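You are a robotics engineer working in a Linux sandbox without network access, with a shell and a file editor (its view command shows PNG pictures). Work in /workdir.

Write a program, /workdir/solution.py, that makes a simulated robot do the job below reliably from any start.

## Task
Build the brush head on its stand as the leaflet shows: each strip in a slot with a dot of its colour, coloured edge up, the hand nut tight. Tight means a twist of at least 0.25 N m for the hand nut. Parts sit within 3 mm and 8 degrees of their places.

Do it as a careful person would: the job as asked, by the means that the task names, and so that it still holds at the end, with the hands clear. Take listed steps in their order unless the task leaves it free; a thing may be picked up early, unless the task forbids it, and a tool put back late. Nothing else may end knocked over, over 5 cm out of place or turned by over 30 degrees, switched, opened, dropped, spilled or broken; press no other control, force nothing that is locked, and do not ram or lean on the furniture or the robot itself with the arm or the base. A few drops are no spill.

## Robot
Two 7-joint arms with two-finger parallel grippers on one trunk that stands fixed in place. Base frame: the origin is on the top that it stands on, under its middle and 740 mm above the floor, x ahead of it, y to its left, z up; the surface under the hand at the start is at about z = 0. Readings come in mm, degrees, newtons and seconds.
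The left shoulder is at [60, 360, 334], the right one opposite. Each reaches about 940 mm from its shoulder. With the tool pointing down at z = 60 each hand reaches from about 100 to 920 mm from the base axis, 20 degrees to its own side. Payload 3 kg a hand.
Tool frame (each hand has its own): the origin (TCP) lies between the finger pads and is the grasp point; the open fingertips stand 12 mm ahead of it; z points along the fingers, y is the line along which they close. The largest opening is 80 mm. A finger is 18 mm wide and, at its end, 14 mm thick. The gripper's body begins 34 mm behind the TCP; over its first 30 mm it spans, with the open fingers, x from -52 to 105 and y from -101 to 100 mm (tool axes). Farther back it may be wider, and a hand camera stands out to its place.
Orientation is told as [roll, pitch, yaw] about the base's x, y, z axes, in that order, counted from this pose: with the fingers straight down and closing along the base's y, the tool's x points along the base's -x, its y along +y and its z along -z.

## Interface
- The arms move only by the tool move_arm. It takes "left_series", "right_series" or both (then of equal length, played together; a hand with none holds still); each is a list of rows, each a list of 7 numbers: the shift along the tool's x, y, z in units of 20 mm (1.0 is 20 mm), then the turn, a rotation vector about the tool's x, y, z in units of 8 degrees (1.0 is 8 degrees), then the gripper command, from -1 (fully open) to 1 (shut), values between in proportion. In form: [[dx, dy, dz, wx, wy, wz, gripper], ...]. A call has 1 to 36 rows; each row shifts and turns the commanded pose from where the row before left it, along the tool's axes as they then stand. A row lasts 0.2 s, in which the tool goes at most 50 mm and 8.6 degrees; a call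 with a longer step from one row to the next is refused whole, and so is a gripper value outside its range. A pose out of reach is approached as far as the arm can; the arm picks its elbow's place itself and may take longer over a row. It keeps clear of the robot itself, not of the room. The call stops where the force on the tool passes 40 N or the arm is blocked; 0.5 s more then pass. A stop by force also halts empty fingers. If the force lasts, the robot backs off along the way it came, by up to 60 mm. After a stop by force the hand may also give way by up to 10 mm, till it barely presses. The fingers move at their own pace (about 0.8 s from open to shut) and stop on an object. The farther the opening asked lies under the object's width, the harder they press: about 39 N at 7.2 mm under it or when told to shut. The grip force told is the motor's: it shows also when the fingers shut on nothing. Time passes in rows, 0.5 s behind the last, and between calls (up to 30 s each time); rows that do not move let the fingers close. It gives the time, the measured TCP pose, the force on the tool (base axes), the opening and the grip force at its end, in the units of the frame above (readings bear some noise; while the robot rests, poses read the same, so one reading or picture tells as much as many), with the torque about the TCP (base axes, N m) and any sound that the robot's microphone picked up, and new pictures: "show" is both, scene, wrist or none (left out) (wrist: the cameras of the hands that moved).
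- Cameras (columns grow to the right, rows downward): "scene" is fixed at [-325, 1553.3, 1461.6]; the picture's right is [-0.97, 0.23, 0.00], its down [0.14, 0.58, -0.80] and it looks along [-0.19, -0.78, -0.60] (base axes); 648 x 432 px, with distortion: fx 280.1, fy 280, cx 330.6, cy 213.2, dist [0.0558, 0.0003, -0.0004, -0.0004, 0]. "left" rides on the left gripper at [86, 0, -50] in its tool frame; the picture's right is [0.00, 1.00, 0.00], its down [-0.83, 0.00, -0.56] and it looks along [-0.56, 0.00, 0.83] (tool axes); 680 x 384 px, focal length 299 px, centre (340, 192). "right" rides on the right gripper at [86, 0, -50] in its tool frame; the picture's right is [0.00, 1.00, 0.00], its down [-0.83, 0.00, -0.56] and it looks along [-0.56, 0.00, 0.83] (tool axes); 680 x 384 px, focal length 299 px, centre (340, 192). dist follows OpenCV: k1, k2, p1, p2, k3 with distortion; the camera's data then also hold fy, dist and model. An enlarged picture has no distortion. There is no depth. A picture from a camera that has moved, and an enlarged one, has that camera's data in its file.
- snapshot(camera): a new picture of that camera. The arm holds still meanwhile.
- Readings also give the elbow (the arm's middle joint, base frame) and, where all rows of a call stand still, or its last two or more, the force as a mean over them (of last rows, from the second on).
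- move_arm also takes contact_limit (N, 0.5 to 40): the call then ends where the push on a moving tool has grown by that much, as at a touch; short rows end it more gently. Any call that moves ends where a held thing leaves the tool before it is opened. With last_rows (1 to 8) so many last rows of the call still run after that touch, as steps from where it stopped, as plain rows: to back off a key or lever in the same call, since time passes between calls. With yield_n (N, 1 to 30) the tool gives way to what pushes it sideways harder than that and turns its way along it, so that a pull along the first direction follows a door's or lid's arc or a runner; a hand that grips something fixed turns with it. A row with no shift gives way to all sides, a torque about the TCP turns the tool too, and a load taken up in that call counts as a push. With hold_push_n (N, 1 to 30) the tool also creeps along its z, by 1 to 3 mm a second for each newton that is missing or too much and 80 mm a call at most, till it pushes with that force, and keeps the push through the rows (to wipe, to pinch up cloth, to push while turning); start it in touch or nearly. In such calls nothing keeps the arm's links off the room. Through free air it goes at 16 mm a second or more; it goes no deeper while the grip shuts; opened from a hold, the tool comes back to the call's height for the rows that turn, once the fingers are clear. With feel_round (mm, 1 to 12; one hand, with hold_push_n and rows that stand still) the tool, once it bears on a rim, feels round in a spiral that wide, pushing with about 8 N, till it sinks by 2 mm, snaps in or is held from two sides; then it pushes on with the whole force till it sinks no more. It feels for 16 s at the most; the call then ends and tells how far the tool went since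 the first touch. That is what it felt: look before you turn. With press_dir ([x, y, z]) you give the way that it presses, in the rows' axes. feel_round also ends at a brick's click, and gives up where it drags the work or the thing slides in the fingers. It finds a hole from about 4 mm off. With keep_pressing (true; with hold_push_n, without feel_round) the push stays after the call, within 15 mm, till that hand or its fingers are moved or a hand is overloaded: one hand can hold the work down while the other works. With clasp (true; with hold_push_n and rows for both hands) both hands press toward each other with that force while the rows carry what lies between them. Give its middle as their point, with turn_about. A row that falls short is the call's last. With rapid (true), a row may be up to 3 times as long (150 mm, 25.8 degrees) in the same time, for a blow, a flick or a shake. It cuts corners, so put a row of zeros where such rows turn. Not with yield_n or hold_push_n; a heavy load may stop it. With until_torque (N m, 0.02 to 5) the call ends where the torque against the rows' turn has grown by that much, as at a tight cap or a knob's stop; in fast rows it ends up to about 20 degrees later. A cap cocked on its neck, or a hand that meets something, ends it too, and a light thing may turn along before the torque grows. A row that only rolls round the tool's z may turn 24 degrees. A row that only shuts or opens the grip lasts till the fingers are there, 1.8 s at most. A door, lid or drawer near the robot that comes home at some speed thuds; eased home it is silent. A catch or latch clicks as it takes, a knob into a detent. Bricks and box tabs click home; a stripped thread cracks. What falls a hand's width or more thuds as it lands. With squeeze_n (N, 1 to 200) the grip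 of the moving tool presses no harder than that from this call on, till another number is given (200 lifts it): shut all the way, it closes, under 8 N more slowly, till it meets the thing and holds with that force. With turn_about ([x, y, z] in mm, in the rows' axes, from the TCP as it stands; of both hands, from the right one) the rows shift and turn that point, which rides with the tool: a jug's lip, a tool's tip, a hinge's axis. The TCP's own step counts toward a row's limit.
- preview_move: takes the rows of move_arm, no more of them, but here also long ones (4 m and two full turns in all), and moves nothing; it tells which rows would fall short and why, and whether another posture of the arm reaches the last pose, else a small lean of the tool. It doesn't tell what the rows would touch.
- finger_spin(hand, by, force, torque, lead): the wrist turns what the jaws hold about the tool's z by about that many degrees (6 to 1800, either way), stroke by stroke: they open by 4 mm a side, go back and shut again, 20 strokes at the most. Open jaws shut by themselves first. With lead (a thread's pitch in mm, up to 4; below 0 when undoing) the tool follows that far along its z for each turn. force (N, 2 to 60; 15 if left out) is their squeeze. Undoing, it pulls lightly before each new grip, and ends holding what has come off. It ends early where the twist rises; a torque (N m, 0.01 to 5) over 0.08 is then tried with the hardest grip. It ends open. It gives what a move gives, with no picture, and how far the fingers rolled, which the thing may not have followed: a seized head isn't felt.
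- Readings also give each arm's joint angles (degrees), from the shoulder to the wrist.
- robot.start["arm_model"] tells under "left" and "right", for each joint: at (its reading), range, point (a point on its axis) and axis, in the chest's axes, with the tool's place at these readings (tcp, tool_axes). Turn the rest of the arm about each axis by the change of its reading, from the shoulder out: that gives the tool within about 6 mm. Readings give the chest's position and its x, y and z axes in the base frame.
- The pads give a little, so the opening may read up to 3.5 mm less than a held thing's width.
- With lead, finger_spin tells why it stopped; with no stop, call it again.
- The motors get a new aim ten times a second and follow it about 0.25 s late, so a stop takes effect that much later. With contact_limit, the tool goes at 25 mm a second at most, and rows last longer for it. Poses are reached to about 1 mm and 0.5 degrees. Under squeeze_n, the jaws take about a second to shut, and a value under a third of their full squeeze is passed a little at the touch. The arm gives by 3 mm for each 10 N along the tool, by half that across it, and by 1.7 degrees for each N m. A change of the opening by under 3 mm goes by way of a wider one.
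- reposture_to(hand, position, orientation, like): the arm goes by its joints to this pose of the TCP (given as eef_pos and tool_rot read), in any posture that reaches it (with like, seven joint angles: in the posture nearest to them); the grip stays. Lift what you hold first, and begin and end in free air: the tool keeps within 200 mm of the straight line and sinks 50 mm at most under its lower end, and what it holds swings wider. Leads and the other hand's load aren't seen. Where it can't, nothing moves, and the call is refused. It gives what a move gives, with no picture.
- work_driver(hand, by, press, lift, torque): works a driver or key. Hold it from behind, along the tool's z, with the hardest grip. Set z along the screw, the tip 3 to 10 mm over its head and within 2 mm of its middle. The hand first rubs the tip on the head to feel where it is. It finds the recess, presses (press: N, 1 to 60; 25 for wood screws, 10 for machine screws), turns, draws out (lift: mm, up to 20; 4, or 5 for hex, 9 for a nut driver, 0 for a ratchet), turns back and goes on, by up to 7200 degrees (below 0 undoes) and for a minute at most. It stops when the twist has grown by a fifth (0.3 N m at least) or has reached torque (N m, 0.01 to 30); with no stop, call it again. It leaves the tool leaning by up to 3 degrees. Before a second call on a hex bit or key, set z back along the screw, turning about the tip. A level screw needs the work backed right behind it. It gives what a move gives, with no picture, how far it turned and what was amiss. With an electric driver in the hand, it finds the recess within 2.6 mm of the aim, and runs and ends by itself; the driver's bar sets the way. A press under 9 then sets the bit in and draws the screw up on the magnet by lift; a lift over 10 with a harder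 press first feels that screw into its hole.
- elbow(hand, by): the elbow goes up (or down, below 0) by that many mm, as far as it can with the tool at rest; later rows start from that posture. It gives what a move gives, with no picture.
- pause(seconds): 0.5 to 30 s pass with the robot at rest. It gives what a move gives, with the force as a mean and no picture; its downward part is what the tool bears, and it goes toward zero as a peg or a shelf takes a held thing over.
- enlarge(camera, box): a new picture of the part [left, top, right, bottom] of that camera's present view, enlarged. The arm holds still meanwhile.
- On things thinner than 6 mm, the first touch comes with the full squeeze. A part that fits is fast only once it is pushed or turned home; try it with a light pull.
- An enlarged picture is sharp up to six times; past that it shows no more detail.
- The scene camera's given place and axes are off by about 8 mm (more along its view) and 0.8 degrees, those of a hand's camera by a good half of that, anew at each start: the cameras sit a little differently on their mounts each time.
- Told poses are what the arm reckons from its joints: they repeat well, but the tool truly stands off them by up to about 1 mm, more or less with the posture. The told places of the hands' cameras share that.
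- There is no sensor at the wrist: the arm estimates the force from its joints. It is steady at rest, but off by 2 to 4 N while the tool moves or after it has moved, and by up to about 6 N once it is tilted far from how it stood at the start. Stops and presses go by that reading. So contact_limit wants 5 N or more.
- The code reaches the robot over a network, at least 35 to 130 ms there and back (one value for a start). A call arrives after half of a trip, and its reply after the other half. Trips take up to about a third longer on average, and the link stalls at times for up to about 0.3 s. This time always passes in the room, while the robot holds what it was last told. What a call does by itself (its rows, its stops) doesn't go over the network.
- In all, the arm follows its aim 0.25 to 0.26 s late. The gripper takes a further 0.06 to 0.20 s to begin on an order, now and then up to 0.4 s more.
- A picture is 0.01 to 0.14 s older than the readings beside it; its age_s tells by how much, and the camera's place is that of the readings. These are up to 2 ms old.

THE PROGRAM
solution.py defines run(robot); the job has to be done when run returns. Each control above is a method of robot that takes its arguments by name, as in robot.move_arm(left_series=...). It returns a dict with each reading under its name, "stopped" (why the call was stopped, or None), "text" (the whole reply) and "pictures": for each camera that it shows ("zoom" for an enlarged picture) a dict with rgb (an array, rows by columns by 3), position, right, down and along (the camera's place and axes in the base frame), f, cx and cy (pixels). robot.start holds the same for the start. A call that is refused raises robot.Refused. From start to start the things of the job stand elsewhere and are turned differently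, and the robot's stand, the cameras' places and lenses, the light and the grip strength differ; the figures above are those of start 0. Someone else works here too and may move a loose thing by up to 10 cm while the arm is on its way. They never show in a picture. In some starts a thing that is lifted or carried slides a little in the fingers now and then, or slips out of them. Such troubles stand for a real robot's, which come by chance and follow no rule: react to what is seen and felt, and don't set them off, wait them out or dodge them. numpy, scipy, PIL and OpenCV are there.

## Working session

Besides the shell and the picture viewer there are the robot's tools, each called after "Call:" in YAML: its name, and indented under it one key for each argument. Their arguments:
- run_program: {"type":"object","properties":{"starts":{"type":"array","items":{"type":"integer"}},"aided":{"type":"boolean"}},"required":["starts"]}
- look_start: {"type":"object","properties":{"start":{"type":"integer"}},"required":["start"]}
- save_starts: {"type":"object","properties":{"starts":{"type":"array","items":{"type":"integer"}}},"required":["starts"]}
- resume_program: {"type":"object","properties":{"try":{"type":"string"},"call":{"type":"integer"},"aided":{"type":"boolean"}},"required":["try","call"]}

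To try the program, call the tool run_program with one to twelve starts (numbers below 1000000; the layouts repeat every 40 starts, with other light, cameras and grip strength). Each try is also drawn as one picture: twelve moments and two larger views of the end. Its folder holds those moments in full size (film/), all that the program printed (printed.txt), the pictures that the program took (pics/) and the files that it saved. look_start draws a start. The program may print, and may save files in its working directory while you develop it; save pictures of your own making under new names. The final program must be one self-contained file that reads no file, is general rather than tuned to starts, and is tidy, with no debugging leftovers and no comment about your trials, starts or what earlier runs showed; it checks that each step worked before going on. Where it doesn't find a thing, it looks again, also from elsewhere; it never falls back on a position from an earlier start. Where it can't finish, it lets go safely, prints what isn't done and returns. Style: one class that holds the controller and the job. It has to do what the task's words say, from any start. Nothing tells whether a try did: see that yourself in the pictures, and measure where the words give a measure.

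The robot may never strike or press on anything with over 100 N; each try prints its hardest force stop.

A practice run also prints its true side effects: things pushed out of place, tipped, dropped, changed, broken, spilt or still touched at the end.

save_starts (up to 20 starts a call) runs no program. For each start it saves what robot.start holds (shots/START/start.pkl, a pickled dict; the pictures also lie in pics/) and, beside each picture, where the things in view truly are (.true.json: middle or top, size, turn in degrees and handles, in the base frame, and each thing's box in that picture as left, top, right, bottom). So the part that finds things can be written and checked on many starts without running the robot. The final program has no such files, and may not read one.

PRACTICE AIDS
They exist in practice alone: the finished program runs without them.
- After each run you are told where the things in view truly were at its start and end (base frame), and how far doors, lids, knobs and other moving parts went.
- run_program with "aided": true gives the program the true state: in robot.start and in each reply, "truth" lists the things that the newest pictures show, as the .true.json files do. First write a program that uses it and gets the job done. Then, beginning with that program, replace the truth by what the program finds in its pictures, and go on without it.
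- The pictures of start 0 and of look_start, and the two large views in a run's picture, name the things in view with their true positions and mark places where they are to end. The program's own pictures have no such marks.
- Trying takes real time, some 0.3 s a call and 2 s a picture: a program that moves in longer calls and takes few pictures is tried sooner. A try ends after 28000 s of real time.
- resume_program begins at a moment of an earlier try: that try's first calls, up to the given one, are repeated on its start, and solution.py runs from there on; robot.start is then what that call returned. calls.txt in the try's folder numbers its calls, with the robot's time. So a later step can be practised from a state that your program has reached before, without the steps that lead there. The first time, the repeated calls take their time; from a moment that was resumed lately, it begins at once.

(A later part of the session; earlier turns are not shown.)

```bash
        shot = self.close_shot(hand, part.pose[:3, 3], 48 if part.kind == "hub" else 42)
        fresh = estimate(part.pose, (3, 3, 1.5, 4, 4, 6), part.kind)
        self.forget(part)
        self.fit([shot], [fresh], (3.5, 2, 1.2, 0.7))
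        self.lay_flat(shot, fresh)
        if not self.is_seen(shot, fresh):
            fresh = self.recognise(shot, part.kind, part.pose[:3, 3] + (20 * Z if part.kind == "hub" else 0), 16)
        if fresh is not None:
            part.pose = fresh.pose
            self.loose.append(part)
        return fresh is not None

    def holds(self):
        """Whether the part is still between the fingers; if not, it is taken to be somewhere below."""
        part = self.held
        if abs(self.now[part.hand + "_opening"] - self.width_in(part.kind, part.in_hand) + 1) < 5.5:
            return True
        part.pose, self.held = self.tcp(part.hand) @ part.in_hand, None
        self.forget(part)
        return False

    def pick(self, part, way):
        """Follows a planned way to the part and lifts it; tells whether the part is in the hand."""
        hand, planned = way.hand, part.pose
        self.set_jaws(hand, way.opening)
        if not self.move(hand, way.path[1]):
            return False
        self.settle(hand)
        if not self.look_again(hand, part):
            return False
        moved = part.pose[:3, 3] - planned[:3, 3]
        turned = np.degrees(np.arccos(min(1.0, abs(part.pose[:3, 2] @ planned[:3, 2]))))
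        grip = part.pose @ inv(way.in_hand) if part.kind in COLOURS + ("nut",) else shift(*moved) @ way.path[-1]
        swivel = Rotation.from_matrix((inv(way.path[-1]) @ grip)[:3, :3]).magnitude()
        if np.linalg.norm(moved) > 8 or turned > 7 or swivel > 0.15 or not np.isfinite(self.hand_cost(grip, way.opening, [part])):
            return False
        near = grip @ shift(z=-(20 + OVERLAPS[part.kind][0]))
        if not (self.move(hand, near, 20) and self.move(hand, grip, 4, contact_limit=10)):
            self.move(hand, way.path[1], 20)
            return False
        self.set_jaws(hand, 0)
        part.hand, part.in_hand = hand, self.upright_in_hand(inv(self.tcp(hand)) @ part.pose)
        self.held = part
        if self.holds():
            lifted = shift(z=32) @ grip
            self.move(hand, lifted if self.in_reach(hand, [lifted]) else grip @ shift(z=-40), 6)
            self.rise(hand)
            if self.holds():
                return True
        self.set_jaws(hand, way.opening)
        return False

    def look_in_hand(self):
        """Measures how the part sits between the fingers; tells whether that worked."""
        part, hand = self.held, self.held.hand
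        tool = self.tcp(hand)
        shot = self.close_shot(hand, (tool @ part.in_hand)[:3, 3], {"hub": 44, "red": 40, "blue": 40, "flange": 27}.get(part.kind, 23))
        fresh = estimate(tool @ part.in_hand, (2, 2, 2, 4, 4, 4), part.kind)
        self.fit([shot], [fresh], (2.5, 1.5, 0.8, 0.5))
        if fresh.share < 0.8:
            poses = [tool @ shift(z=depth) @ turn(Y, pitch) @ part.in_hand @ turn(Z, spin)
                     for depth in (-4, 0, 4, 8) for pitch in range(-40, 41, 8)
                     for spin in {"hub": (-9, 0, 9), "nut": (-15, 0, 15)}.get(part.kind, [0])]
            other = self.best_fit(shot, part.kind, poses, 7, (3, 3, 3, 6, 6, 6))
            fresh = other if other.seen * (other.share - 0.55) > fresh.seen * (fresh.share - 0.5) else fresh
        if fresh.share < 0.5 or fresh.seen < 25:
            return False
        part.in_hand = inv(tool) @ fresh.pose
        return True

    def let_go(self):
        """Opens the fingers and notes where the part was left."""
        part, self.held = self.held, None
        part.pose = self.tcp(part.hand) @ part.in_hand
        self.set_jaws(part.hand, self.width_in(part.kind, part.in_hand) + (7 if part.kind in COLOURS else 11))

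    def set_down(self):
        """Puts the part in the hand on a free spot and looks how it lies there."""
        part, hand = self.held, self.held.hand
        for way in self.plan_set_down(hand, part, part.in_hand):
            entered = self.enter(way) and self.move(hand, way.path[1], 25)
            if not self.holds():
                return
            if entered:
                self.move(hand, shift(z=10) @ way.path[2], 10, contact_limit=10)
                self.move(hand, way.path[2], 2.5, contact_limit=7)
                self.let_go()
                self.forget(part)
                self.move(hand, way.path[1], 15)
                self.move(hand, way.path[0])
                self.examine(part.kind, part.pose[:3, 3] * [1, 1, 0] + (BOARD_TOP + self.size_of(part.kind)[1] * 0.7) * Z)
                return
        raise RuntimeError(f"found no place to put the {NAMES[part.kind]} down")

    def try_ways(self, part, ways):
        """Picks the part up by the first of the ways that the arm can follow."""
        for way in ways[:5]:
            if self.enter(way):
                return self.pick(part, way)
        return False

    def shift_part(self, part):
        """Brings a part that lies awkwardly to a place where it lies well."""
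        if self.try_ways(part, self.plan_shift(part)):
            self.look_in_hand()
            self.set_down()
EOF
cat > src/70_job.py <<'EOF'
    # ------------------------------------------------------------------ the job

    def find_kit(self):
        """Finds the stand and the board roughly; gives the pictures taken."""
        for hand in HANDS:
            self.rise(hand, 350)
        shots, best = [], (0.0, None)
        for hand, x, y in (("right", 290, -30), ("left", 290, 380), ("right", 330, -400), ("left", 330, 700), ("left", 420, 150)):
            if len(shots) >= 2 and best[0] > 0.5:
                break
            for shot in self.wide_look([hand], (x, y, 0), 480):
                shots.append(shot)
                best = max(best, self.spot_kit(shot), key=lambda entry: entry[0])
        if best[0] < 0.2:
            raise RuntimeError("found no stand")
        self.stand = estimate(best[1], (20, 20, 0.2, 0.05, 0.05, 6), "stand")
        self.board = best[1] @ shift(-25, 0, -BOARD_TOP)
        self.find_leaflet(shots)
        return shots

    def find_leaflet(self, shots):
        self.leaflet = self.spot_leaflet(shots)

    def calibrate(self, shots):
        """Looks at the kit from all sides, which gives its pose and how the cameras sit on the hands."""
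        for hand, side in zip(HANDS, (1, -1)):
            for x, y, distance, slant, yaw in ((-70, 190, 400, 0, 0), (-20, 70, 290, 25, 0), (-20, 70, 290, 0, 75),
                                               (-20, 70, 290, 0, -75), (-20, 70, 290, 15, 170), (-90, 0, 380, 0, 0)):
                shots += self.wide_look([hand], apply(self.stand.pose, np.array([[x, side * y, 0]]))[0], distance, slant, -side * yaw)
        cameras = list(self.lens.values()) + [shot.wobble for shot in shots]
        self.fit(shots, [self.stand], (14, 14, 8, 4, 2), cameras)
        self.board = self.stand.pose @ shift(-25, 0, -BOARD_TOP)
        strips = [estimate(self.rack_pose(colour, i), (3, 2, 0.3, 0.7, 0.3, 1), colour) for colour in COLOURS for i in range(4)]
        self.loose = list(strips)
        self.fit(shots, [self.stand] + strips, (2, 1, 0.7), cameras)
        if self.stand.share < 0.55:
            raise RuntimeError("could not measure the stand")
        self.board = shift(*self.stand.pose[:2, 3]) @ turn(Z, yaw_of(self.stand.pose)) @ shift(-25)
        self.loose = [strip for strip in strips if strip.share > 0.45]

    def survey(self):
        shots = self.find_kit()
        self.calibrate(shots)
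        self.find_leaflet(shots)
        ring = inv(shift(z=15) @ DOWN) @ np.eye(4)
        self.builders = [hand for hand in HANDS if self.plan_mount(hand, "ring", ring)]
        if not self.builders:
            raise RuntimeError("no arm reaches the stand")
        self.examine("washer", self.post().pose[:3, 3] + (POST_TOP + 2) * Z)
        for kind in ("hub", "flange", "nut", "ring", "washer"):
            self.look_for(kind, shots, STEPS.count(kind))

    def finished_head(self):
        """The parts of the head as they will stand when it is built."""
        built, self.built = self.built, []
        for kind in STEPS:
            self.built.append(estimate(self.seats(kind)[0], np.ones(6), kind))
        built, self.built = self.built, built
        return built

    def stays_in_reach(self, part):
        """Whether the part could still be fetched with the whole head in the way."""
        built, self.built = self.built, self.finished_head()
        ways = self.plan_fetch(part)
        self.built = built
        return bool(ways)

    def clear_the_way(self):
        """Moves the parts for the last steps that the growing head would shut in."""
        for kind in STEPS[-4:]:
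            for _ in range(3):
                parts = self.loose_parts(kind)
                if len(parts) < STEPS.count(kind) or any(self.stays_in_reach(part) for part in parts):
                    break
                self.shift_part(parts[0])

    def look_at_stand(self, hand):
        """Measures the stand and the hub on it from where the hand is; looks round for it if it has moved."""
        before = self.stand.pose
        tip = before[:3, 3] + TIP * Z
        shots = [self.close_shot(hand, tip - 95 * Z, 75), self.close_shot(hand, tip - 18 * Z, 26)]
        self.stand.prior, self.stand.sigma = before, np.array([3, 3, 0.7, 0.15, 0.15, 3])
        self.fit(shots, [self.stand], (3, 1.5, 0.8, 0.5))
        if self.stand.share < 0.45:
            shot = self.wide_shot(hand)
            poses = [before @ turn(Z, yaw) for yaw in range(-42, 43, 4)]
            self.stand.prior = self.stand.pose = self.rank_poses(shot, "stand", poses, 110)[0][1]
            self.stand.prior[:3, 3] = self.cast(shot, self.project(shot, self.stand.pose[:3, 3]), before[2, 3])[0]
            self.stand.sigma[:2] = 10
            self.fit([shot], [self.stand], (10, 6, 3, 1.5))
            if self.stand.share < 0.45:
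                self.stand.pose = before
                return False
        for part in self.built:
            part.pose = self.stand.pose @ inv(before) @ part.pose
        return np.linalg.norm(self.stand.pose[:3, 3] - before[:3, 3]) < 8

    def look_at_hub(self, hand):
        """Measures the hub, which has some play on the spindle; tells whether it is where it was."""
        hub = next(part for part in self.built if part.kind == "hub")
        fresh = estimate(hub.pose, (2, 2, 0.8, 0.4, 0.4, 4), "hub")
        shot = self.close_shot(hand, hub.pose[:3, 3] + ROUND["hub"][1] / 2 * Z, 36)
        self.built = [fresh if part is hub else part for part in self.built]
        self.fit([shot], [fresh], (2, 1.2, 0.7, 0.4))
        if fresh.share > 0.65:
            return True
        fresh.pose = hub.pose
        return False

    def lower_onto(self, seat, nudge):
        """Lowers the held part toward its seat by feel; tells whether it went on far enough to be let go."""
        part, hand = self.held, self.held.hand
        kind, base = part.kind, self.stand.pose[2, 3]
        _, over, last = self.mount_path(kind, seat, part.in_hand)
        aside = shift(*last[:3, :2] @ nudge * [1, 1, 0])
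        over, last = aside @ over, aside @ last
        bottom = (last @ part.in_hand)[2, 3] - self.size_of(kind)[1] / 2

        def with_bottom_at(height):
            return shift(z=max(height - bottom, 0)) @ last

        if kind in COLOURS:
            entry = seat[2, 3] + STRIP[2] / 2 + 1
            inside, enough = entry - 9, bottom + 6
        else:
            entry = base + TIP
            inside = base + SHOULDER - 6
            enough = {"nut": entry - 3.5, "washer": entry - 8}.get(kind, max(base + SHOULDER - 12, bottom + 3))
        if (self.move(hand, over, 25) and self.move(hand, with_bottom_at(entry + 5), 14)
                and self.move(hand, with_bottom_at(inside), 1.6, contact_limit=7) and inside > bottom):
            self.move(hand, last, 3.5, contact_limit=12)
        if not self.holds():
            return False
        if (self.tcp(hand) @ part.in_hand)[2, 3] - self.size_of(kind)[1] / 2 < enough:
            return True
        self.move(hand, over, 12)
        return False

    def tighten(self, hand):
        """Spins the nut down its thread; tells whether the twist rose to the tightening torque."""
        for _ in range(5):
            self.now = self.robot.finger_spin(hand=hand, by=1200, force=15, torque=TIGHT, lead=THREAD_PITCH)
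            self.aim[hand], self.jaw[hand] = self.tcp(hand), self.now[hand + "_opening"]
            if self.now["stopped"]:
                return "rose to the torque" in self.now["stopped"]
        return False

    def is_seated(self, hand, part, seat):
        """Looks whether the part has come down to its seat."""
        fresh = estimate(seat, (0.8, 0.8, 2, 1.5, 1.5, 3 if part.kind != "nut" else 20), part.kind)
        shot = self.close_shot(hand, seat[:3, 3] + self.size_of(part.kind)[1] / 2 * Z, 48)
        if part.kind == "nut":
            fresh.pose = fresh.prior = self.rank_poses(shot, "nut", [seat @ turn(Z, spin) for spin in range(0, 45, 5)], 1)[0][1]
        self.fit([shot], [fresh], (2, 1.2, 0.7))
        part.pose = fresh.pose if part.kind == "hub" else seat
        return fresh.share > 0.5 and np.linalg.norm(fresh.pose[:3, 3] - seat[:3, 3]) < 3

    def mount_held(self):
        """Puts the part in the hand on the stand; tells whether it sits there."""
        part, hand, kind = self.held, self.held.hand, self.held.kind
        way = None
        for nudge in NUDGES:
            if not self.holds():
                return False
            if way is None:
                pitch = 180 - tilt_of(part.in_hand) if self.look_in_hand() else 90
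                ways = self.plan_mount(hand, kind, part.in_hand) if pitch < MOST_PITCH[kind] else []
                way = next((way for way in ways if self.enter(way) or not self.holds()), None)
                if way is None or self.held is None:
                    break
            else:
                self.move(hand, way.path[0], 25)
            self.settle(hand)
            if not self.holds():
                return False
            if not (kind in COLOURS and self.look_at_hub(hand)) and not self.look_at_stand(hand):
                way = None
                continue
            planned, seat = part.in_hand, self.seats(kind)[way.seat]
            if not self.look_in_hand() or abs(tilt_of(part.in_hand) - tilt_of(planned)) > 6:
                way = None
                continue
            if self.lower_onto(seat, np.array(nudge)):
                return self.leave_on_stand(way, seat)
        if self.held is not None and self.holds():
            self.set_down()
        return False

    def leave_on_stand(self, way, seat):
        """Lets go of a part that is on its way down, a nut after tightening it, and checks that it is seated."""
        part, hand = self.held, self.held.hand
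        tight = part.kind != "nut" or self.tighten(hand)
        self.let_go()
        self.forget(part)
        self.move(hand, shift(z=way.path[1][2, 3] - self.aim[hand][2, 3]) @ self.aim[hand], 15)
        self.move(hand, way.path[0], 25)
        self.settle(hand)
        if self.is_seated(hand, part, seat) and tight:
            self.built.append(part)
            return True
        raise RuntimeError(f"the {NAMES[part.kind]} is not seated")

    def choose(self, kind):
        """The loose part of this kind to use next, with the ways to fetch it."""
        parts = self.loose_parts(kind)
        if kind in COLOURS:
            parts.sort(key=lambda part: (part.pose[2, 2] < 0.9, part.pose[0, 3]))
        elif len(parts) > 1:
            parts.sort(key=self.stays_in_reach)
        return parts[0], self.plan_fetch(parts[0])

    def do_step(self, kind):
        for _ in range(12):
            if not self.loose_parts(kind) and not self.search(kind, 1, self.last_seen):
                raise RuntimeError(f"found no {NAMES[kind]}")
            part, ways = self.choose(kind)
            if not ways:
                self.shift_part(part)
            elif self.try_ways(part, ways) and self.mount_held():
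                return
        raise RuntimeError(f"could not mount the {NAMES[kind]}")

    def withdraw(self):
        """Puts down what is still held and takes both hands out of the way."""
        if self.held is not None and self.holds():
            self.set_down()
        for hand in HANDS:
            self.park(hand)

    def run(self):
        try:
            self.survey()
            self.clear_the_way()
            for kind in STEPS:
                self.do_step(kind)
        except (RuntimeError, self.robot.Refused) as trouble:
            print(f"Stopped: {trouble}. Not done:", ", ".join(NAMES[kind] for kind in STEPS[len(self.built):]))
        try:
            self.withdraw()
        except (RuntimeError, self.robot.Refused) as trouble:
            print(f"The hands are not clear: {trouble}")
        if len(self.built) == len(STEPS):
            print("The brush head is built and its nut is tight.")


def run(robot):
    BrushHeadJob(robot).run()
EOF
python3 - <<'EOF'
p='/workdir/src/10_head.py'; s=open(p).read()
s=s.replace('''# Heights over the underside''','''NAMES = {"ring": "spacer ring", "flange": "end flange", "hub": "hub", "red": "red strip", "blue": "blue strip",
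         "washer": "washer", "nut": "hand nut"}
THREAD_PITCH, TIGHT = 1.5, 0.5
# Heights over the underside''')
s=s.replace('''# Sideways offsets''','''# How far a part may lean in the fingers and still be mounted without a new grip.
MOST_PITCH = {"ring": 20, "flange": 15, "hub": 15, "washer": 20, "nut": 4, "red": 40, "blue": 40}
# Sideways offsets''')
s=s.replace("        self.built = []\n","        self.built = []\n        self.last_seen = np.array([300.0, 0, 0])\n")
open(p,'w').write(s)
EOF
cat > dev/t_plan.py <<'EOF'
from lib import *
import json
def layout(n):
    st=pickle.load(open(f'/workdir/shots/{n}/start.pkl','rb')); seen={}
    for c in ['scene','left','right']:
        for t in json.load(open(f'/workdir/shots/{n}/pics/000_{c}.true.json'))['things']: seen[(t['name'],tuple(t['centre']))]=t
    T=list(seen.values())
    if n in DIRS: T=load(n)['truth']
    return st,T
if __name__=='__main__':
  for n in range(40):
    st,T=layout(n); names=[KIND.get(t['name'],t['name']) for t in T]
    print(n,{k:names.count(k) for k in ('stand','leaflet','ring','flange','hub','nut','red','blue')})
EOF
cd dev; python3 t_plan.py | sed "s/'//g"
```

```text
0 {stand: 1, leaflet: 1, ring: 2, flange: 2, hub: 1, nut: 1, red: 4, blue: 4}
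1 {stand: 1, leaflet: 1, ring: 1, flange: 0, hub: 1, nut: 1, red: 3, blue: 4}
2 {stand: 1, leaflet: 1, ring: 2, flange: 2, hub: 1, nut: 1, red: 4, blue: 4}
3 {stand: 1, leaflet: 1, ring: 2, flange: 1, hub: 1, nut: 0, red: 4, blue: 4}
4 {stand: 1, leaflet: 1, ring: 2, flange: 2, hub: 1, nut: 1, red: 4, blue: 4}
5 {stand: 1, leaflet: 1, ring: 2, flange: 2, hub: 1, nut: 1, red: 4, blue: 4}
6 {stand: 0, leaflet: 1, ring: 1, flange: 2, hub: 1, nut: 0, red: 4, blue: 4}
7 {stand: 1, leaflet: 1, ring: 0, flange: 2, hub: 1, nut: 0, red: 4, blue: 3}
8 {stand: 1, leaflet: 1, ring: 0, flange: 1, hub: 1, nut: 1, red: 2, blue: 3}
9 {stand: 1, leaflet: 1, ring: 0, flange: 2, hub: 1, nut: 0, red: 3, blue: 4}
10 {stand: 0, leaflet: 0, ring: 2, flange: 2, hub: 1, nut: 1, red: 4, blue: 4}
11 {stand: 0, leaflet: 1, ring: 1, flange: 2, hub: 1, nut: 1, red: 4, blue: 4}
12 {stand: 1, leaflet: 1, ring: 2, flange: 2, hub: 1, nut: 1, red: 4, blue: 4}
13 {stand: 1, leaflet: 1, ring: 1, flange: 1, hub: 1, nut: 1, red: 4, blue: 4}
14 {stand: 1, leaflet: 1, ring: 2, flange: 2, hub: 1, nut: 1, red: 4, blue: 4}
15 {stand: 0, leaflet: 1, ring: 2, flange: 2, hub: 1, nut: 1, red: 4, blue: 4}
16 {stand: 1, leaflet: 1, ring: 2, flange: 2, hub: 1, nut: 1, red: 4, blue: 4}
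17 {stand: 1, leaflet: 1, ring: 0, flange: 1, hub: 1, nut: 0, red: 2, blue: 3}
18 {stand: 1, leaflet: 0, ring: 2, flange: 2, hub: 1, nut: 1, red: 4, blue: 4}
19 {stand: 0, leaflet: 1, ring: 2, flange: 2, hub: 1, nut: 1, red: 4, blue: 4}
20 {stand: 0, leaflet: 1, ring: 2, flange: 2, hub: 1, nut: 1, red: 4, blue: 4}
21 {stand: 0, leaflet: 1, ring: 2, flange: 2, hub: 1, nut: 1, red: 4, blue: 4}
22 {stand: 1, leaflet: 1, ring: 2, flange: 2, hub: 1, nut: 1, red: 4, blue: 4}
23 {stand: 1, leaflet: 0, ring: 2, flange: 2, hub: 1, nut: 1, red: 4, blue: 4}
24 {stand: 0, leaflet: 0, ring: 2, flange: 2, hub: 1, nut: 1, red: 4, blue: 4}
25 {stand: 1, leaflet: 1, ring: 2, flange: 1, hub: 1, nut: 0, red: 3, blue: 4}
26 {stand: 1, leaflet: 1, ring: 2, flange: 2, hub: 1, nut: 1, red: 4, blue: 4}
27 {stand: 1, leaflet: 1, ring: 2, flange: 2, hub: 1, nut: 1, red: 4, blue: 4}
28 {stand: 1, leaflet: 1, ring: 2, flange: 2, hub: 1, nut: 1, red: 4, blue: 4}
29 {stand: 0, leaflet: 1, ring: 1, flange: 2, hub: 1, nut: 1, red: 4, blue: 4}
30 {stand: 0, leaflet: 1, ring: 2, flange: 2, hub: 1, nut: 1, red: 4, blue: 4}
31 {stand: 1, leaflet: 1, ring: 0, flange: 1, hub: 1, nut: 0, red: 3, blue: 4}
32 {stand: 1, leaflet: 1, ring: 2, flange: 1, hub: 1, nut: 1, red: 4, blue: 4}
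33 {stand: 0, leaflet: 1, ring: 2, flange: 2, hub: 1, nut: 1, red: 4, blue: 4}
34 {stand: 0, leaflet: 0, ring: 2, flange: 2, hub: 1, nut: 1, red: 4, blue: 4}
35 {stand: 1, leaflet: 1, ring: 2, flange: 2, hub: 1, nut: 1, red: 4, blue: 4}
36 {stand: 1, leaflet: 1, ring: 0, flange: 2, hub: 1, nut: 1, red: 2, blue: 2}
37 {stand: 0, leaflet: 0, ring: 2, flange: 2, hub: 1, nut: 1, red: 4, blue: 4}
38 {stand: 0, leaflet: 1, ring: 2, flange: 2, hub: 1, nut: 1, red: 4, blue: 4}
39 {stand: 1, leaflet: 0, ring: 2, flange: 2, hub: 1, nut: 1, red: 4, blue: 4}
```

```bash
cd /workdir; ls; wc -l src/*.py; cat src/10_head.py src/20_motion.py
```

```text
dev
pics
runs
shots
solution.py
src
start0
tab.py
tab2.py
  112 src/10_head.py
  367 src/20_motion.py
   71 src/30_camera.py
  195 src/40_fit.py
  272 src/50_find.py
  282 src/60_grasp.py
  247 src/70_job.py
 1546 total
"""Builds the sanding brush head on its stand with two arms and their hand cameras.

Lengths are in mm and angles in degrees; poses are 4 x 4 matrices in the base frame.
"""
from types import SimpleNamespace as Record

import cv2
import numpy as np
from scipy.spatial.transform import Rotation

HANDS = ("left", "right")
X, Y, Z = np.eye(3)
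DOWN = np.diag([-1.0, 1.0, -1.0, 1.0])
PARKED = np.array([0.0, -30, 0, 80, 0, 80, 0])
CARRY_HEIGHT = 215.0
WOBBLE = (0.3, 0.3, 0.3, 0.04, 0.04, 0.04)

# The kit, from the leaflet and the parts' sizes. Radius and height of the round parts:
ROUND = {"ring": (16.0, 16.0), "flange": (28.0, 8.0), "hub": (29.0, 50.0), "washer": (15.0, 4.0), "nut": (20.0, 16.0)}
BORE = {"ring": 9.15, "flange": 9.1, "washer": 5.35, "nut": 5.4}
CHAMFER = {"ring": 0.17, "flange": 0.26, "washer": 0.08, "nut": 0.1}
DOT_RADIUS = 13.17
STRIP = np.array([58.0, 9.4, 49.0])
COLOURS = ("red", "blue")
STEPS = ("ring", "flange", "hub") + ("red",) * 4 + ("blue",) * 4 + ("flange", "ring", "washer", "nut")
NAMES = {"ring": "spacer ring", "flange": "end flange", "hub": "hub", "red": "red strip", "blue": "blue strip",
         "washer": "washer", "nut": "hand nut"}
THREAD_PITCH, TIGHT = 1.5, 0.5
# Heights over the underside of the stand:
PLATE, COLLAR, SHOULDER, TIP = 18.0, 30.0, 126.0, 146.0
BOARD_TOP, POST_TOP = 12.0, 20.0
GRID = 2.0
SLOT_RADIUS = 46.8

# How many mm of its height the pads should cover on each part, best first.
OVERLAPS = {"ring": (13, 10, 16, 7), "flange": (6.4, 5.2, 9, 13), "hub": (20, 16, 25), "washer": (7.5, 6), "nut": (12, 9.5, 7),
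            "red": (14.5, 12, 9.5), "blue": (14.5, 12, 9.5)}
# How far a part may lean in the fingers and still be mounted without a new grip.
MOST_PITCH = {"ring": 20, "flange": 15, "hub": 15, "washer": 20, "nut": 4, "red": 40, "blue": 40}
# Sideways offsets in the tool's x and y for further tries when a part doesn't go on.
NUDGES = ((0, 0), (0, 0), (0.9, 0), (-0.9, 0), (0, 0.9), (0, -0.9), (1.8, 0), (-1.8, 0))


def shift(x=0.0, y=0.0, z=0.0):
    pose = np.eye(4)
    pose[:3, 3] = x, y, z
    return pose


def turn(axis, angle):
    pose = np.eye(4)
    pose[:3, :3] = Rotation.from_rotvec(np.multiply(axis, angle), degrees=True).as_matrix()
    return pose


def apply(pose, points):
    return points @ np.swapaxes(pose[..., :3, :3], -1, -2) + pose[..., None, :3, 3]


def unit(vectors):
    return vectors / np.maximum(np.linalg.norm(vectors, axis=-1, keepdims=True), 1e-9)


def tilt_of(pose):
    return np.degrees(np.arccos(np.clip(pose[..., 2, 2], -1, 1)))


def yaw_of(pose):
    return np.degrees(np.arctan2(pose[..., 1, 0], pose[..., 0, 0]))


def ramp(values, start, end):
    return np.clip((values - start) / (end - start), 0, 1)


def wrap(angle, period=360.0):
    return (angle + period / 2) % period - period / 2


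def estimate(pose, sigma, kind=None):
    """An uncertain pose, with the spread of its shifts and turns along its own axes."""
    return Record(kind=kind, pose=pose, prior=pose, sigma=np.array(sigma, float), share=0.0, seen=0)


inv = np.linalg.inv


class BrushHeadJob:
    """The controller of both arms and the job that they do."""

    def __init__(self, robot):
        self.robot = robot
        self.now = robot.start
        self.arm = {hand: self.read_arm_model(hand) for hand in HANDS}
        self.aim = {hand: self.tcp(hand) for hand in HANDS}
        self.jaw = {hand: 80.0 for hand in HANDS}
        self.lens = {hand: estimate(np.eye(4), (5, 5, 5, 0.8, 0.8, 0.8)) for hand in HANDS}
        self.mount = {hand: inv(self.tcp(hand)) @ self.told_camera(self.now["pictures"][hand]) for hand in HANDS}
        self.frame = np.shape(self.now["pictures"]["left"]["rgb"])[:2]
        self.focal = self.now["pictures"]["left"]["f"]
        self.wood = {}
        self.parked = set()
        self.builders = HANDS
        self.held = None
        self.board = None
        self.leaflet = None
        self.stand = None
        self.loose = []
        self.built = []
        self.last_seen = np.array([300.0, 0, 0])
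        self.outlines = {}

    # ------------------------------------------------------------------ kinematics

    def read_arm_model(self, hand):
        model, chest = self.now["arm_model"][hand], np.array(self.now["chest position"])
        axes = unit(np.array(model["axis"]))
        tool = shift(*(np.array(model["tcp"]) + chest))
        tool[:3, :3] = Rotation.from_matrix(np.array(model["tool_axes"]).T).as_matrix()
        low, high = np.array(model["range"]).T
        points = np.array(model["point"]) + chest
        return Record(at=np.array(model["at"]), low=low, high=high, points=points, shoulder=points[0], axes=axes,
                      cross=np.array([np.cross(np.eye(3), axis) for axis in axes]), tool=tool)

    def forward(self, hand, joints):
        """Tool poses, and a point and the direction of each joint's axis, for rows of joint angles."""
        arm = self.arm[hand]
        angles = np.radians(joints - arm.at)[..., None, None]
        turns = np.eye(3) + np.sin(angles) * arm.cross + (1 - np.cos(angles)) * (arm.cross @ arm.cross)
        link = np.tile(np.eye(4), (len(joints), 1, 1))
        points, axes = [], []
        for i in range(7):
            points.append(link[:, :3, :3] @ arm.points[i] + link[:, :3, 3])
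            axes.append(link[:, :3, :3] @ arm.axes[i])
            link[:, :3, :3] = link[:, :3, :3] @ turns[:, i]
            link[:, :3, 3] = points[-1] - link[:, :3, :3] @ arm.points[i]
        return link @ arm.tool, np.stack(points, 1), np.stack(axes, 1)

    def inverse(self, hand, poses, joints, rounds=16):
        """Damped least squares from the given postures; gives the postures and which of them reach their pose."""
        low, high = self.arm[hand].low + 2.5, self.arm[hand].high - 2.5
        for _ in range(rounds):
            tool, points, axes = self.forward(hand, joints)
            twist = Rotation.from_matrix(poses[:, :3, :3] @ tool[:, :3, :3].transpose(0, 2, 1)).as_rotvec()
            error = np.hstack([(poses[:, :3, 3] - tool[:, :3, 3]) / 300, twist])
            reached = np.linalg.norm(error, axis=1) < 0.002
            if reached.all():
                break
            jacobian = np.concatenate([np.cross(axes, tool[:, None, :3, 3] - points) / 300, axes], 2)
            weighted = jacobian * np.clip(np.minimum(joints - low, high - joints) / 4, 0.03, 1)[..., None]
            gain = np.linalg.solve(jacobian.transpose(0, 2, 1) @ weighted + 1e-4 * np.eye(6), error[..., None])
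            step = np.degrees((weighted @ gain)[..., 0])
            joints = np.clip(joints + step * np.minimum(1, 25 / (np.abs(step).max(1, keepdims=True) + 1e-9)), low, high)
        return joints, reached

    def first_postures(self, hand, poses, swivel):
        """Guesses with the arm pointing at each pose, the elbow swung aside by swivel and the wrist rolled to fit."""
        arm = self.arm[hand]
        wrist = poses[:, :3, 3] - 200 * poses[:, :3, 2] - arm.shoulder
        bearing = np.degrees(np.arctan2(wrist[:, 1], wrist[:, 0])) * np.sign(arm.axes[0, 2])
        far = np.clip((np.hypot(wrist[:, 0], wrist[:, 1]) - 300) / 450, 0, 1)
        joints = np.outer(1 - far, [0, -20, 0, 160, 0, 45, 0]) + np.outer(far, [0, 45, 0, 70, 0, 65, 0])
        joints[:, 0] = bearing + swivel * np.where(joints[:, 1] > 0, 0.7, 0.9)
        joints[:, 2] = -swivel
        tool, _, axes = self.forward(hand, joints)
        across = np.cross(tool[:, :3, 1], poses[:, :3, 1])
        roll = np.degrees(np.arctan2((across * axes[:, 6]).sum(1), (tool[:, :3, 1] * poses[:, :3, 1]).sum(1)))
        middle = (arm.low[6] + arm.high[6]) / 2
        joints[:, 6] = middle + wrap(roll - middle)
        return np.clip(joints, arm.low + 5, arm.high - 5)

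    # ------------------------------------------------------------------ solids and clearance

    @staticmethod
    def solid(pose, half_x, half_y, half_z, radius=0.0):
        """A box about the pose whose upright edges are rounded outward by radius: a cylinder if it has no width."""
        return Record(pose=pose, back=inv(pose), half=np.array([half_x, half_y, half_z]), radius=radius)

    @staticmethod
    def gap(points, solids):
        """Signed distance from each point to the nearest solid."""
        nearest = np.full(points.shape[:-1], 1e3, np.float32)
        for solid in solids:
            local = points @ solid.back[:3, :3].T.astype(np.float32) + solid.back[:3, 3].astype(np.float32)
            x, y, z = np.moveaxis(np.abs(local) - solid.half.astype(np.float32), -1, 0)
            side = np.hypot(np.maximum(x, 0), np.maximum(y, 0)) + np.minimum(np.maximum(x, y), 0) - solid.radius
            nearest = np.minimum(nearest, np.hypot(np.maximum(side, 0), np.maximum(z, 0))
                                 + np.minimum(np.maximum(side, z), 0))
        return nearest

    def part_solids(self, kind, pose):
        if kind in COLOURS:
            return [self.solid(pose, *STRIP / 2)]
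        if kind == "stand":
            return [self.solid(pose @ shift(z=PLATE / 2), 65, 65, PLATE / 2),
                    self.solid(pose @ shift(z=COLLAR / 2), 0, 0, COLLAR / 2, 22),
                    self.solid(pose @ shift(z=SHOULDER / 2), 6, 6, SHOULDER / 2),
                    self.solid(pose @ shift(z=TIP / 2), 0, 0, TIP / 2, 5)]
        return [self.solid(pose, 0, 0, ROUND[kind][1] / 2, ROUND[kind][0])]

    def rack_pose(self, colour, index):
        """Where a strip stands in its rack on the kit board."""
        return self.board @ shift(44 * index - 22, 160 if colour == "red" else -160, BOARD_TOP + STRIP[2] / 2) @ turn(Z, -90)

    def ground(self):
        """The bench and the kit board."""
        bench = self.solid(shift(300, 0, -50), 1000, 2000, 50)
        return [bench] if self.board is None else [bench, self.solid(self.board, 130, 290, BOARD_TOP)]

    def racks(self):
        return [self.solid(self.rack_pose(colour, i) @ shift(z=-STRIP[2] / 2), 30, 11, 10) for colour in COLOURS for i in range(4)]

    def post(self):
        return self.solid(self.board @ shift(-90, 45), 0, 0, POST_TOP, 9)

    def leaflet_solids(self, inset=0.0):
        if self.leaflet is None:
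            return []
        return [self.solid(self.leaflet @ shift(inset) @ turn(Y, 27) @ shift(150, 0, 148), 150, 214, 152)]

    def fixtures(self):
        """The racks, the washer's post, the leaflet and the things of the neighbouring job."""
        if self.board is None:
            return [self.solid(shift(700, 0, 0), 250, 2000, 270), self.solid(shift(300, 0, 0), 200, 2000, 160)]
        return self.racks() + self.leaflet_solids() + [
            self.solid(self.board @ shift(-90, 45, BOARD_TOP), 20, 20, 2), self.post(),
            self.solid(self.board @ shift(-25, -620), 102, 297, 19),
            self.solid(self.board @ shift(130, -615), 16, 302, 63),
            self.solid(self.board @ shift(300, -900), 150, 300, 280)]

    def things(self, without=()):
        """The solids of the stand and of all known parts."""
        parts = [part for part in [self.stand] + self.loose + self.built
                 if part is not None and part is not self.held and not any(part is other for other in without)]
        return [solid for part in parts for solid in self.part_solids(part.kind, part.pose)]

    def body(self, hand):
        """The room that an arm has to leave round its column, with its shoulder if it is parked."""
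        foot = shift(*self.arm[hand].shoulder[:2])
        solids = [self.solid(foot @ shift(-25), 25, 0, 150, 98), self.solid(foot, 0, 0, 400, 66)]
        if hand in self.parked:
            solids.append(self.solid(shift(*self.arm[hand].shoulder) @ shift(z=10), 0, 62, 75, 66))
        return solids

    def trunk(self):
        return [self.solid(shift(-60), 0, 0, 1100, 50), self.solid(shift(-60), 0, 0, 40, 85)]

    @staticmethod
    def box_points(low, high, spacing):
        """Points on the faces of a box."""
        axes = [np.linspace(a, b, int(np.ceil((b - a) / spacing)) + 1) for a, b in zip(low, high)]
        grid = np.stack(np.meshgrid(*axes), -1).reshape(-1, 3)
        return grid[(np.isclose(grid, low) | np.isclose(grid, high)).any(1)]

    def finger_points(self, opening):
        finger = np.vstack([self.box_points((-9, 0, -6), (9, 14, 12), 5),
                            self.box_points((-10, 9, -16), (10, 20, -14), 7),
                            self.box_points((-11, 14, -34), (11, 26, -22), 8)]) + Y * opening / 2
        return np.vstack([finger, finger * [1, -1, 1]])

    def palm_points(self):
        return np.vstack([self.box_points((-21, -100, -34), (21, 100, -34), 9),
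                          self.box_points((-28, -103, -100), (28, 103, -48), 20),
                          self.box_points((-54, -18, -86), (-31, 18, -48), 10),
                          self.box_points((68, -16, -86), (107, 16, -49), 12),
                          self.box_points((30, -6, -100), (68, 6, -72), 14)])

    def part_points(self, kind, pose):
        """Points on the surface of a part."""
        solid = self.part_solids(kind, pose)[0]
        half = solid.half + [solid.radius, solid.radius, 0]
        points = self.box_points(-half, half, 8)
        if solid.radius:
            points[:, :2] /= np.maximum(1, np.hypot(points[:, 0], points[:, 1]) / solid.radius)[:, None]
        return apply(solid.pose, points)

    def link_gap(self, hand, joints):
        """How far the links of the arm stay from the room, the trunk and the other arm."""
        _, points, _ = self.forward(hand, joints)
        elbow, wrist, roll = points[:, 3:4], points[:, 4:5], points[:, 6:7]
        along = np.linspace(0, 1, 7)[:, None]
        links = np.concatenate([elbow + (wrist - elbow) * along, roll, (roll + points[:, 5:6]) / 2], 1)
        others = self.fixtures() + self.things() + self.trunk() + self.body(self.other(hand))
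        clear = self.gap(links, others).min(1) - 58
        own = self.gap(links[:, 2:], self.body(hand)[:2]).min(1) - 52
        return np.minimum(clear, own)

    def hand_cost(self, poses, opening, without):
        """The cost of tool poses by how close the hand comes to things; infinite where it would touch."""
        shape = poses.shape[:-2]
        poses = poses.reshape(-1, 4, 4).astype(np.float32)
        fingers = apply(poses, self.finger_points(opening).astype(np.float32))
        palm = apply(poses, self.palm_points().astype(np.float32))
        centres = poses[:, :3, 3]
        things = self.fixtures() + self.things(without)
        robot = self.trunk() + self.body("left") + self.body("right")

        def least(points, solids, reach):
            return self.gap(points, [s for s in solids if self.gap(centres, [s]).min() < reach]).min(1)

        margins = [(least(fingers, self.ground(), 80), 1.2, 1.5), (least(fingers, things, 90), 1.8, 6.0),
                   (least(palm, things + self.ground(), 170), 2.0, 8.0), (least(palm, robot, 170), 0.0, 15.0)]
        cost = sum(np.where(gap < need, np.inf, 12 * np.clip((wish - gap) / wish, 0, 1) ** 2) for gap, need, wish in margins)
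        return cost.reshape(shape)

    def arm_cost(self, hand, paths):
        """The cost of the best posture that follows each path, and that posture at the path's first pose."""
        arm = self.arm[hand]
        best, first = np.full(len(paths), np.inf), np.zeros((len(paths), 7))
        for swivel in (0, 30, -30):
            rows = np.flatnonzero(best > 8)
            if not len(rows):
                break
            joints = self.first_postures(hand, paths[rows, -1], swivel)
            cost = np.zeros(len(rows))
            for k in reversed(range(paths.shape[1])):
                joints, reached = self.inverse(hand, paths[rows, k], joints)
                slack = np.minimum(joints - arm.low, arm.high - joints)
                slack[:, 3] = np.minimum(slack[:, 3], joints[:, 3] - 32)
                room = self.link_gap(hand, joints)
                here = (12 * (np.clip(1 - slack / 16, 0, None) ** 2).sum(1) + 10 * np.clip(1 - room / 25, 0, 1)
                        + 0.05 * np.abs(joints[:, 4]))
                cost = np.maximum(cost, np.where(reached & (room > 0), here, np.inf))
            cost += 0.1 * abs(swivel)
            better = cost < best[rows]
            best[rows[better]], first[rows[better]] = cost[better], joints[better]
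        return best, first

    def plan(self, hands, paths, costs, opening, without=(), enough=8):
        """The cheapest ways to follow one of the paths (rows of tool poses), best first."""
        paths, costs, ways = np.asarray(paths), np.asarray(costs, float), []
        order = np.argsort(costs, kind="stable")
        for begin in range(0, len(order), 150):
            rows = order[begin:begin + 150]
            if len(ways) >= enough and ways[enough // 2].cost <= costs[rows[0]] + 2:
                break
            near = self.hand_cost(paths[rows, -1], opening, without)
            rows, near = rows[np.isfinite(near)], near[np.isfinite(near)]
            for hand in hands if len(rows) else ():
                arm, joints = self.arm_cost(hand, paths[rows])
                ways += [Record(hand=hand, index=row, path=paths[row], joints=joints[i], cost=costs[row] + near[i] + arm[i],
                                checked=False) for i, row in enumerate(rows) if np.isfinite(arm[i])]
            ways.sort(key=lambda way: way.cost)
            ways = self.with_free_course(ways, opening, without, enough)
        return ways[:enough]

    def with_free_course(self, ways, opening, without, enough):
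        """Drops the leading ways on which the hand would touch something before their last pose."""
        kept = []
        for i, way in enumerate(ways):
            if len(kept) == enough:
                return kept + ways[i:]
            if not way.checked:
                course = [pose for a, b in zip(way.path, way.path[1:]) for pose in self.between(a, b, 14)[:-1]]
                way.checked = not course or np.isfinite(self.hand_cost(np.array(course), opening, without)).all()
            if way.checked:
                kept.append(way)
        return kept

    @staticmethod
    def between(start, end, step):
        """Poses along the straight way from start to end, without the start."""
        twist = Rotation.from_matrix(start[:3, :3].T @ end[:3, :3]).as_rotvec(degrees=True)
        move = end[:3, 3] - start[:3, 3]
        count = int(np.ceil(max(np.linalg.norm(move) / step, np.linalg.norm(twist) / 8, 0.5)))
        return [shift(*move * k / count) @ start @ turn(twist, k / count) for k in range(1, count + 1)]

    # ------------------------------------------------------------------ motion

    @staticmethod
    def other(hand):
        return HANDS[1 - HANDS.index(hand)]

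    def tcp(self, hand):
        pose = shift(*self.now[hand + "_eef_pos"])
        pose[:3, :3] = Rotation.from_euler("xyz", self.now[hand + "_tool_rot"], degrees=True).as_matrix()
        return pose @ DOWN

    def joints(self, hand):
        return np.array(self.now[hand + "_joint angles"], float)

    def rows(self, hand, poses):
        """The rows of move_arm that lead from the commanded pose through the poses."""
        rows, last = [], self.aim[hand]
        for pose in poses:
            step = inv(last) @ pose
            twist = Rotation.from_matrix(step[:3, :3]).as_rotvec(degrees=True)
            rows.append([float(value) for value in (*step[:3, 3] / 20, *twist / 8, 1 - self.jaw[hand] / 40)])
            last = pose
        return rows

    def move(self, hand, target, step=35.0, **options):
        """Moves the tool straight to the target; tells whether it got there without a stop."""
        self.parked.discard(hand)
        poses = self.between(self.aim[hand], target, step)
        for begin in range(0, len(poses), 36):
            batch, start = poses[begin:begin + 36], self.aim[hand]
            self.now = self.robot.move_arm(**{hand + "_series": self.rows(hand, batch)}, **options)
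            here, stop = self.tcp(hand), self.now["stopped"]
            if stop and "on the row's line" in stop:
                way = batch[-1][:3, 3] - start[:3, 3]
                share = np.clip((here[:3, 3] - start[:3, 3]) @ way / max(way @ way, 1e-9), 0, 1)
                self.aim[hand] = shift(*start[:3, 3] + share * way - batch[-1][:3, 3]) @ batch[int(share * (len(batch) - 1))]
                self.aim[hand][:3, 3] = start[:3, 3] + share * way
                return False
            if stop or np.linalg.norm(here[:3, 3] - batch[-1][:3, 3]) > 6:
                self.aim[hand] = here
                return False
            self.aim[hand] = batch[-1]
        return True

    def set_jaws(self, hand, opening):
        self.jaw[hand] = float(np.clip(opening, 0, 80))
        self.now = self.robot.move_arm(**{hand + "_series": self.rows(hand, [self.aim[hand]])})

    def in_reach(self, hand, poses):
        """Asks the robot whether the arm can follow the poses from where it stands."""
        return "fall short" not in self.robot.preview_move(**{hand + "_series": self.rows(hand, poses)})["text"]

    def reposture(self, hand, joints, pose=None):
        pose = self.forward(hand, joints[None])[0][0] if pose is None else pose
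        angles = Rotation.from_matrix((pose @ DOWN)[:3, :3]).as_euler("xyz", degrees=True)
        try:
            self.now = self.robot.reposture_to(hand=hand, position=pose[:3, 3].tolist(), orientation=angles.tolist(),
                                               like=joints.tolist())
        except self.robot.Refused:
            return False
        self.parked.discard(hand)
        arrived = not self.now["stopped"] and np.linalg.norm(self.tcp(hand)[:3, 3] - pose[:3, 3]) < 4
        self.aim[hand] = pose if arrived else self.tcp(hand)
        return arrived

    def sweep_is_free(self, hand, start, end):
        """Whether the hand and its load stay clear of the room while the joints go evenly from start to end."""
        poses = self.forward(hand, np.linspace(start, end, 16))[0]
        points = [self.finger_points(self.jaw[hand])[::4], self.palm_points()[::2]]
        if self.held is not None and self.held.hand == hand:
            points.append(self.part_points(self.held.kind, self.held.in_hand))
        gaps = self.gap(apply(poses, np.vstack(points)), self.ground() + self.fixtures() + self.things()).min(1)
        return gaps.min() > min(20.0, gaps[0] - 3, gaps[-1] - 3)

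    def swing(self, hand, joints, pose=None):
        """Goes by the joints to a posture, over a raised posture if the direct way is barred."""
        start = self.joints(hand)
        if self.sweep_is_free(hand, start, joints) and self.reposture(hand, joints, pose):
            return True
        for share in (0.25, 0.5, 0.8):
            start = self.joints(hand)
            over = (start + joints) / 2
            over[1:6] += share * (PARKED - over)[1:6]
            if self.sweep_is_free(hand, start, over) and self.sweep_is_free(hand, over, joints):
                if self.reposture(hand, over) and self.reposture(hand, joints, pose):
                    return True
        return False

    def rise(self, hand, height=CARRY_HEIGHT):
        """Lifts the tool to the height, backing out along its fingers if it cannot go straight up."""
        here = self.aim[hand]
        lift = height - here[2, 3]
        if lift < 3:
            return
        ways = [shift(z=lift) @ here, here @ shift(z=lift / min(here[2, 2], -0.5))]
        self.move(hand, next((way for way in ways if self.in_reach(hand, [way])), ways[0]))

    def park(self, hand):
        if hand not in self.parked:
            self.rise(hand)
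            if not self.swing(hand, PARKED):
                raise RuntimeError(f"the {hand} arm cannot get out of the way")
            self.parked.add(hand)

    def enter(self, way):
        """Brings the arm to the first pose of a planned way; tells whether it can follow the rest."""
        self.park(self.other(way.hand))
        self.rise(way.hand, min(CARRY_HEIGHT, way.path[0][2, 3]))
        if not self.swing(way.hand, way.joints, way.path[0]):
            return False
        return len(way.path) == 1 or self.in_reach(way.hand, way.path[1:])
```

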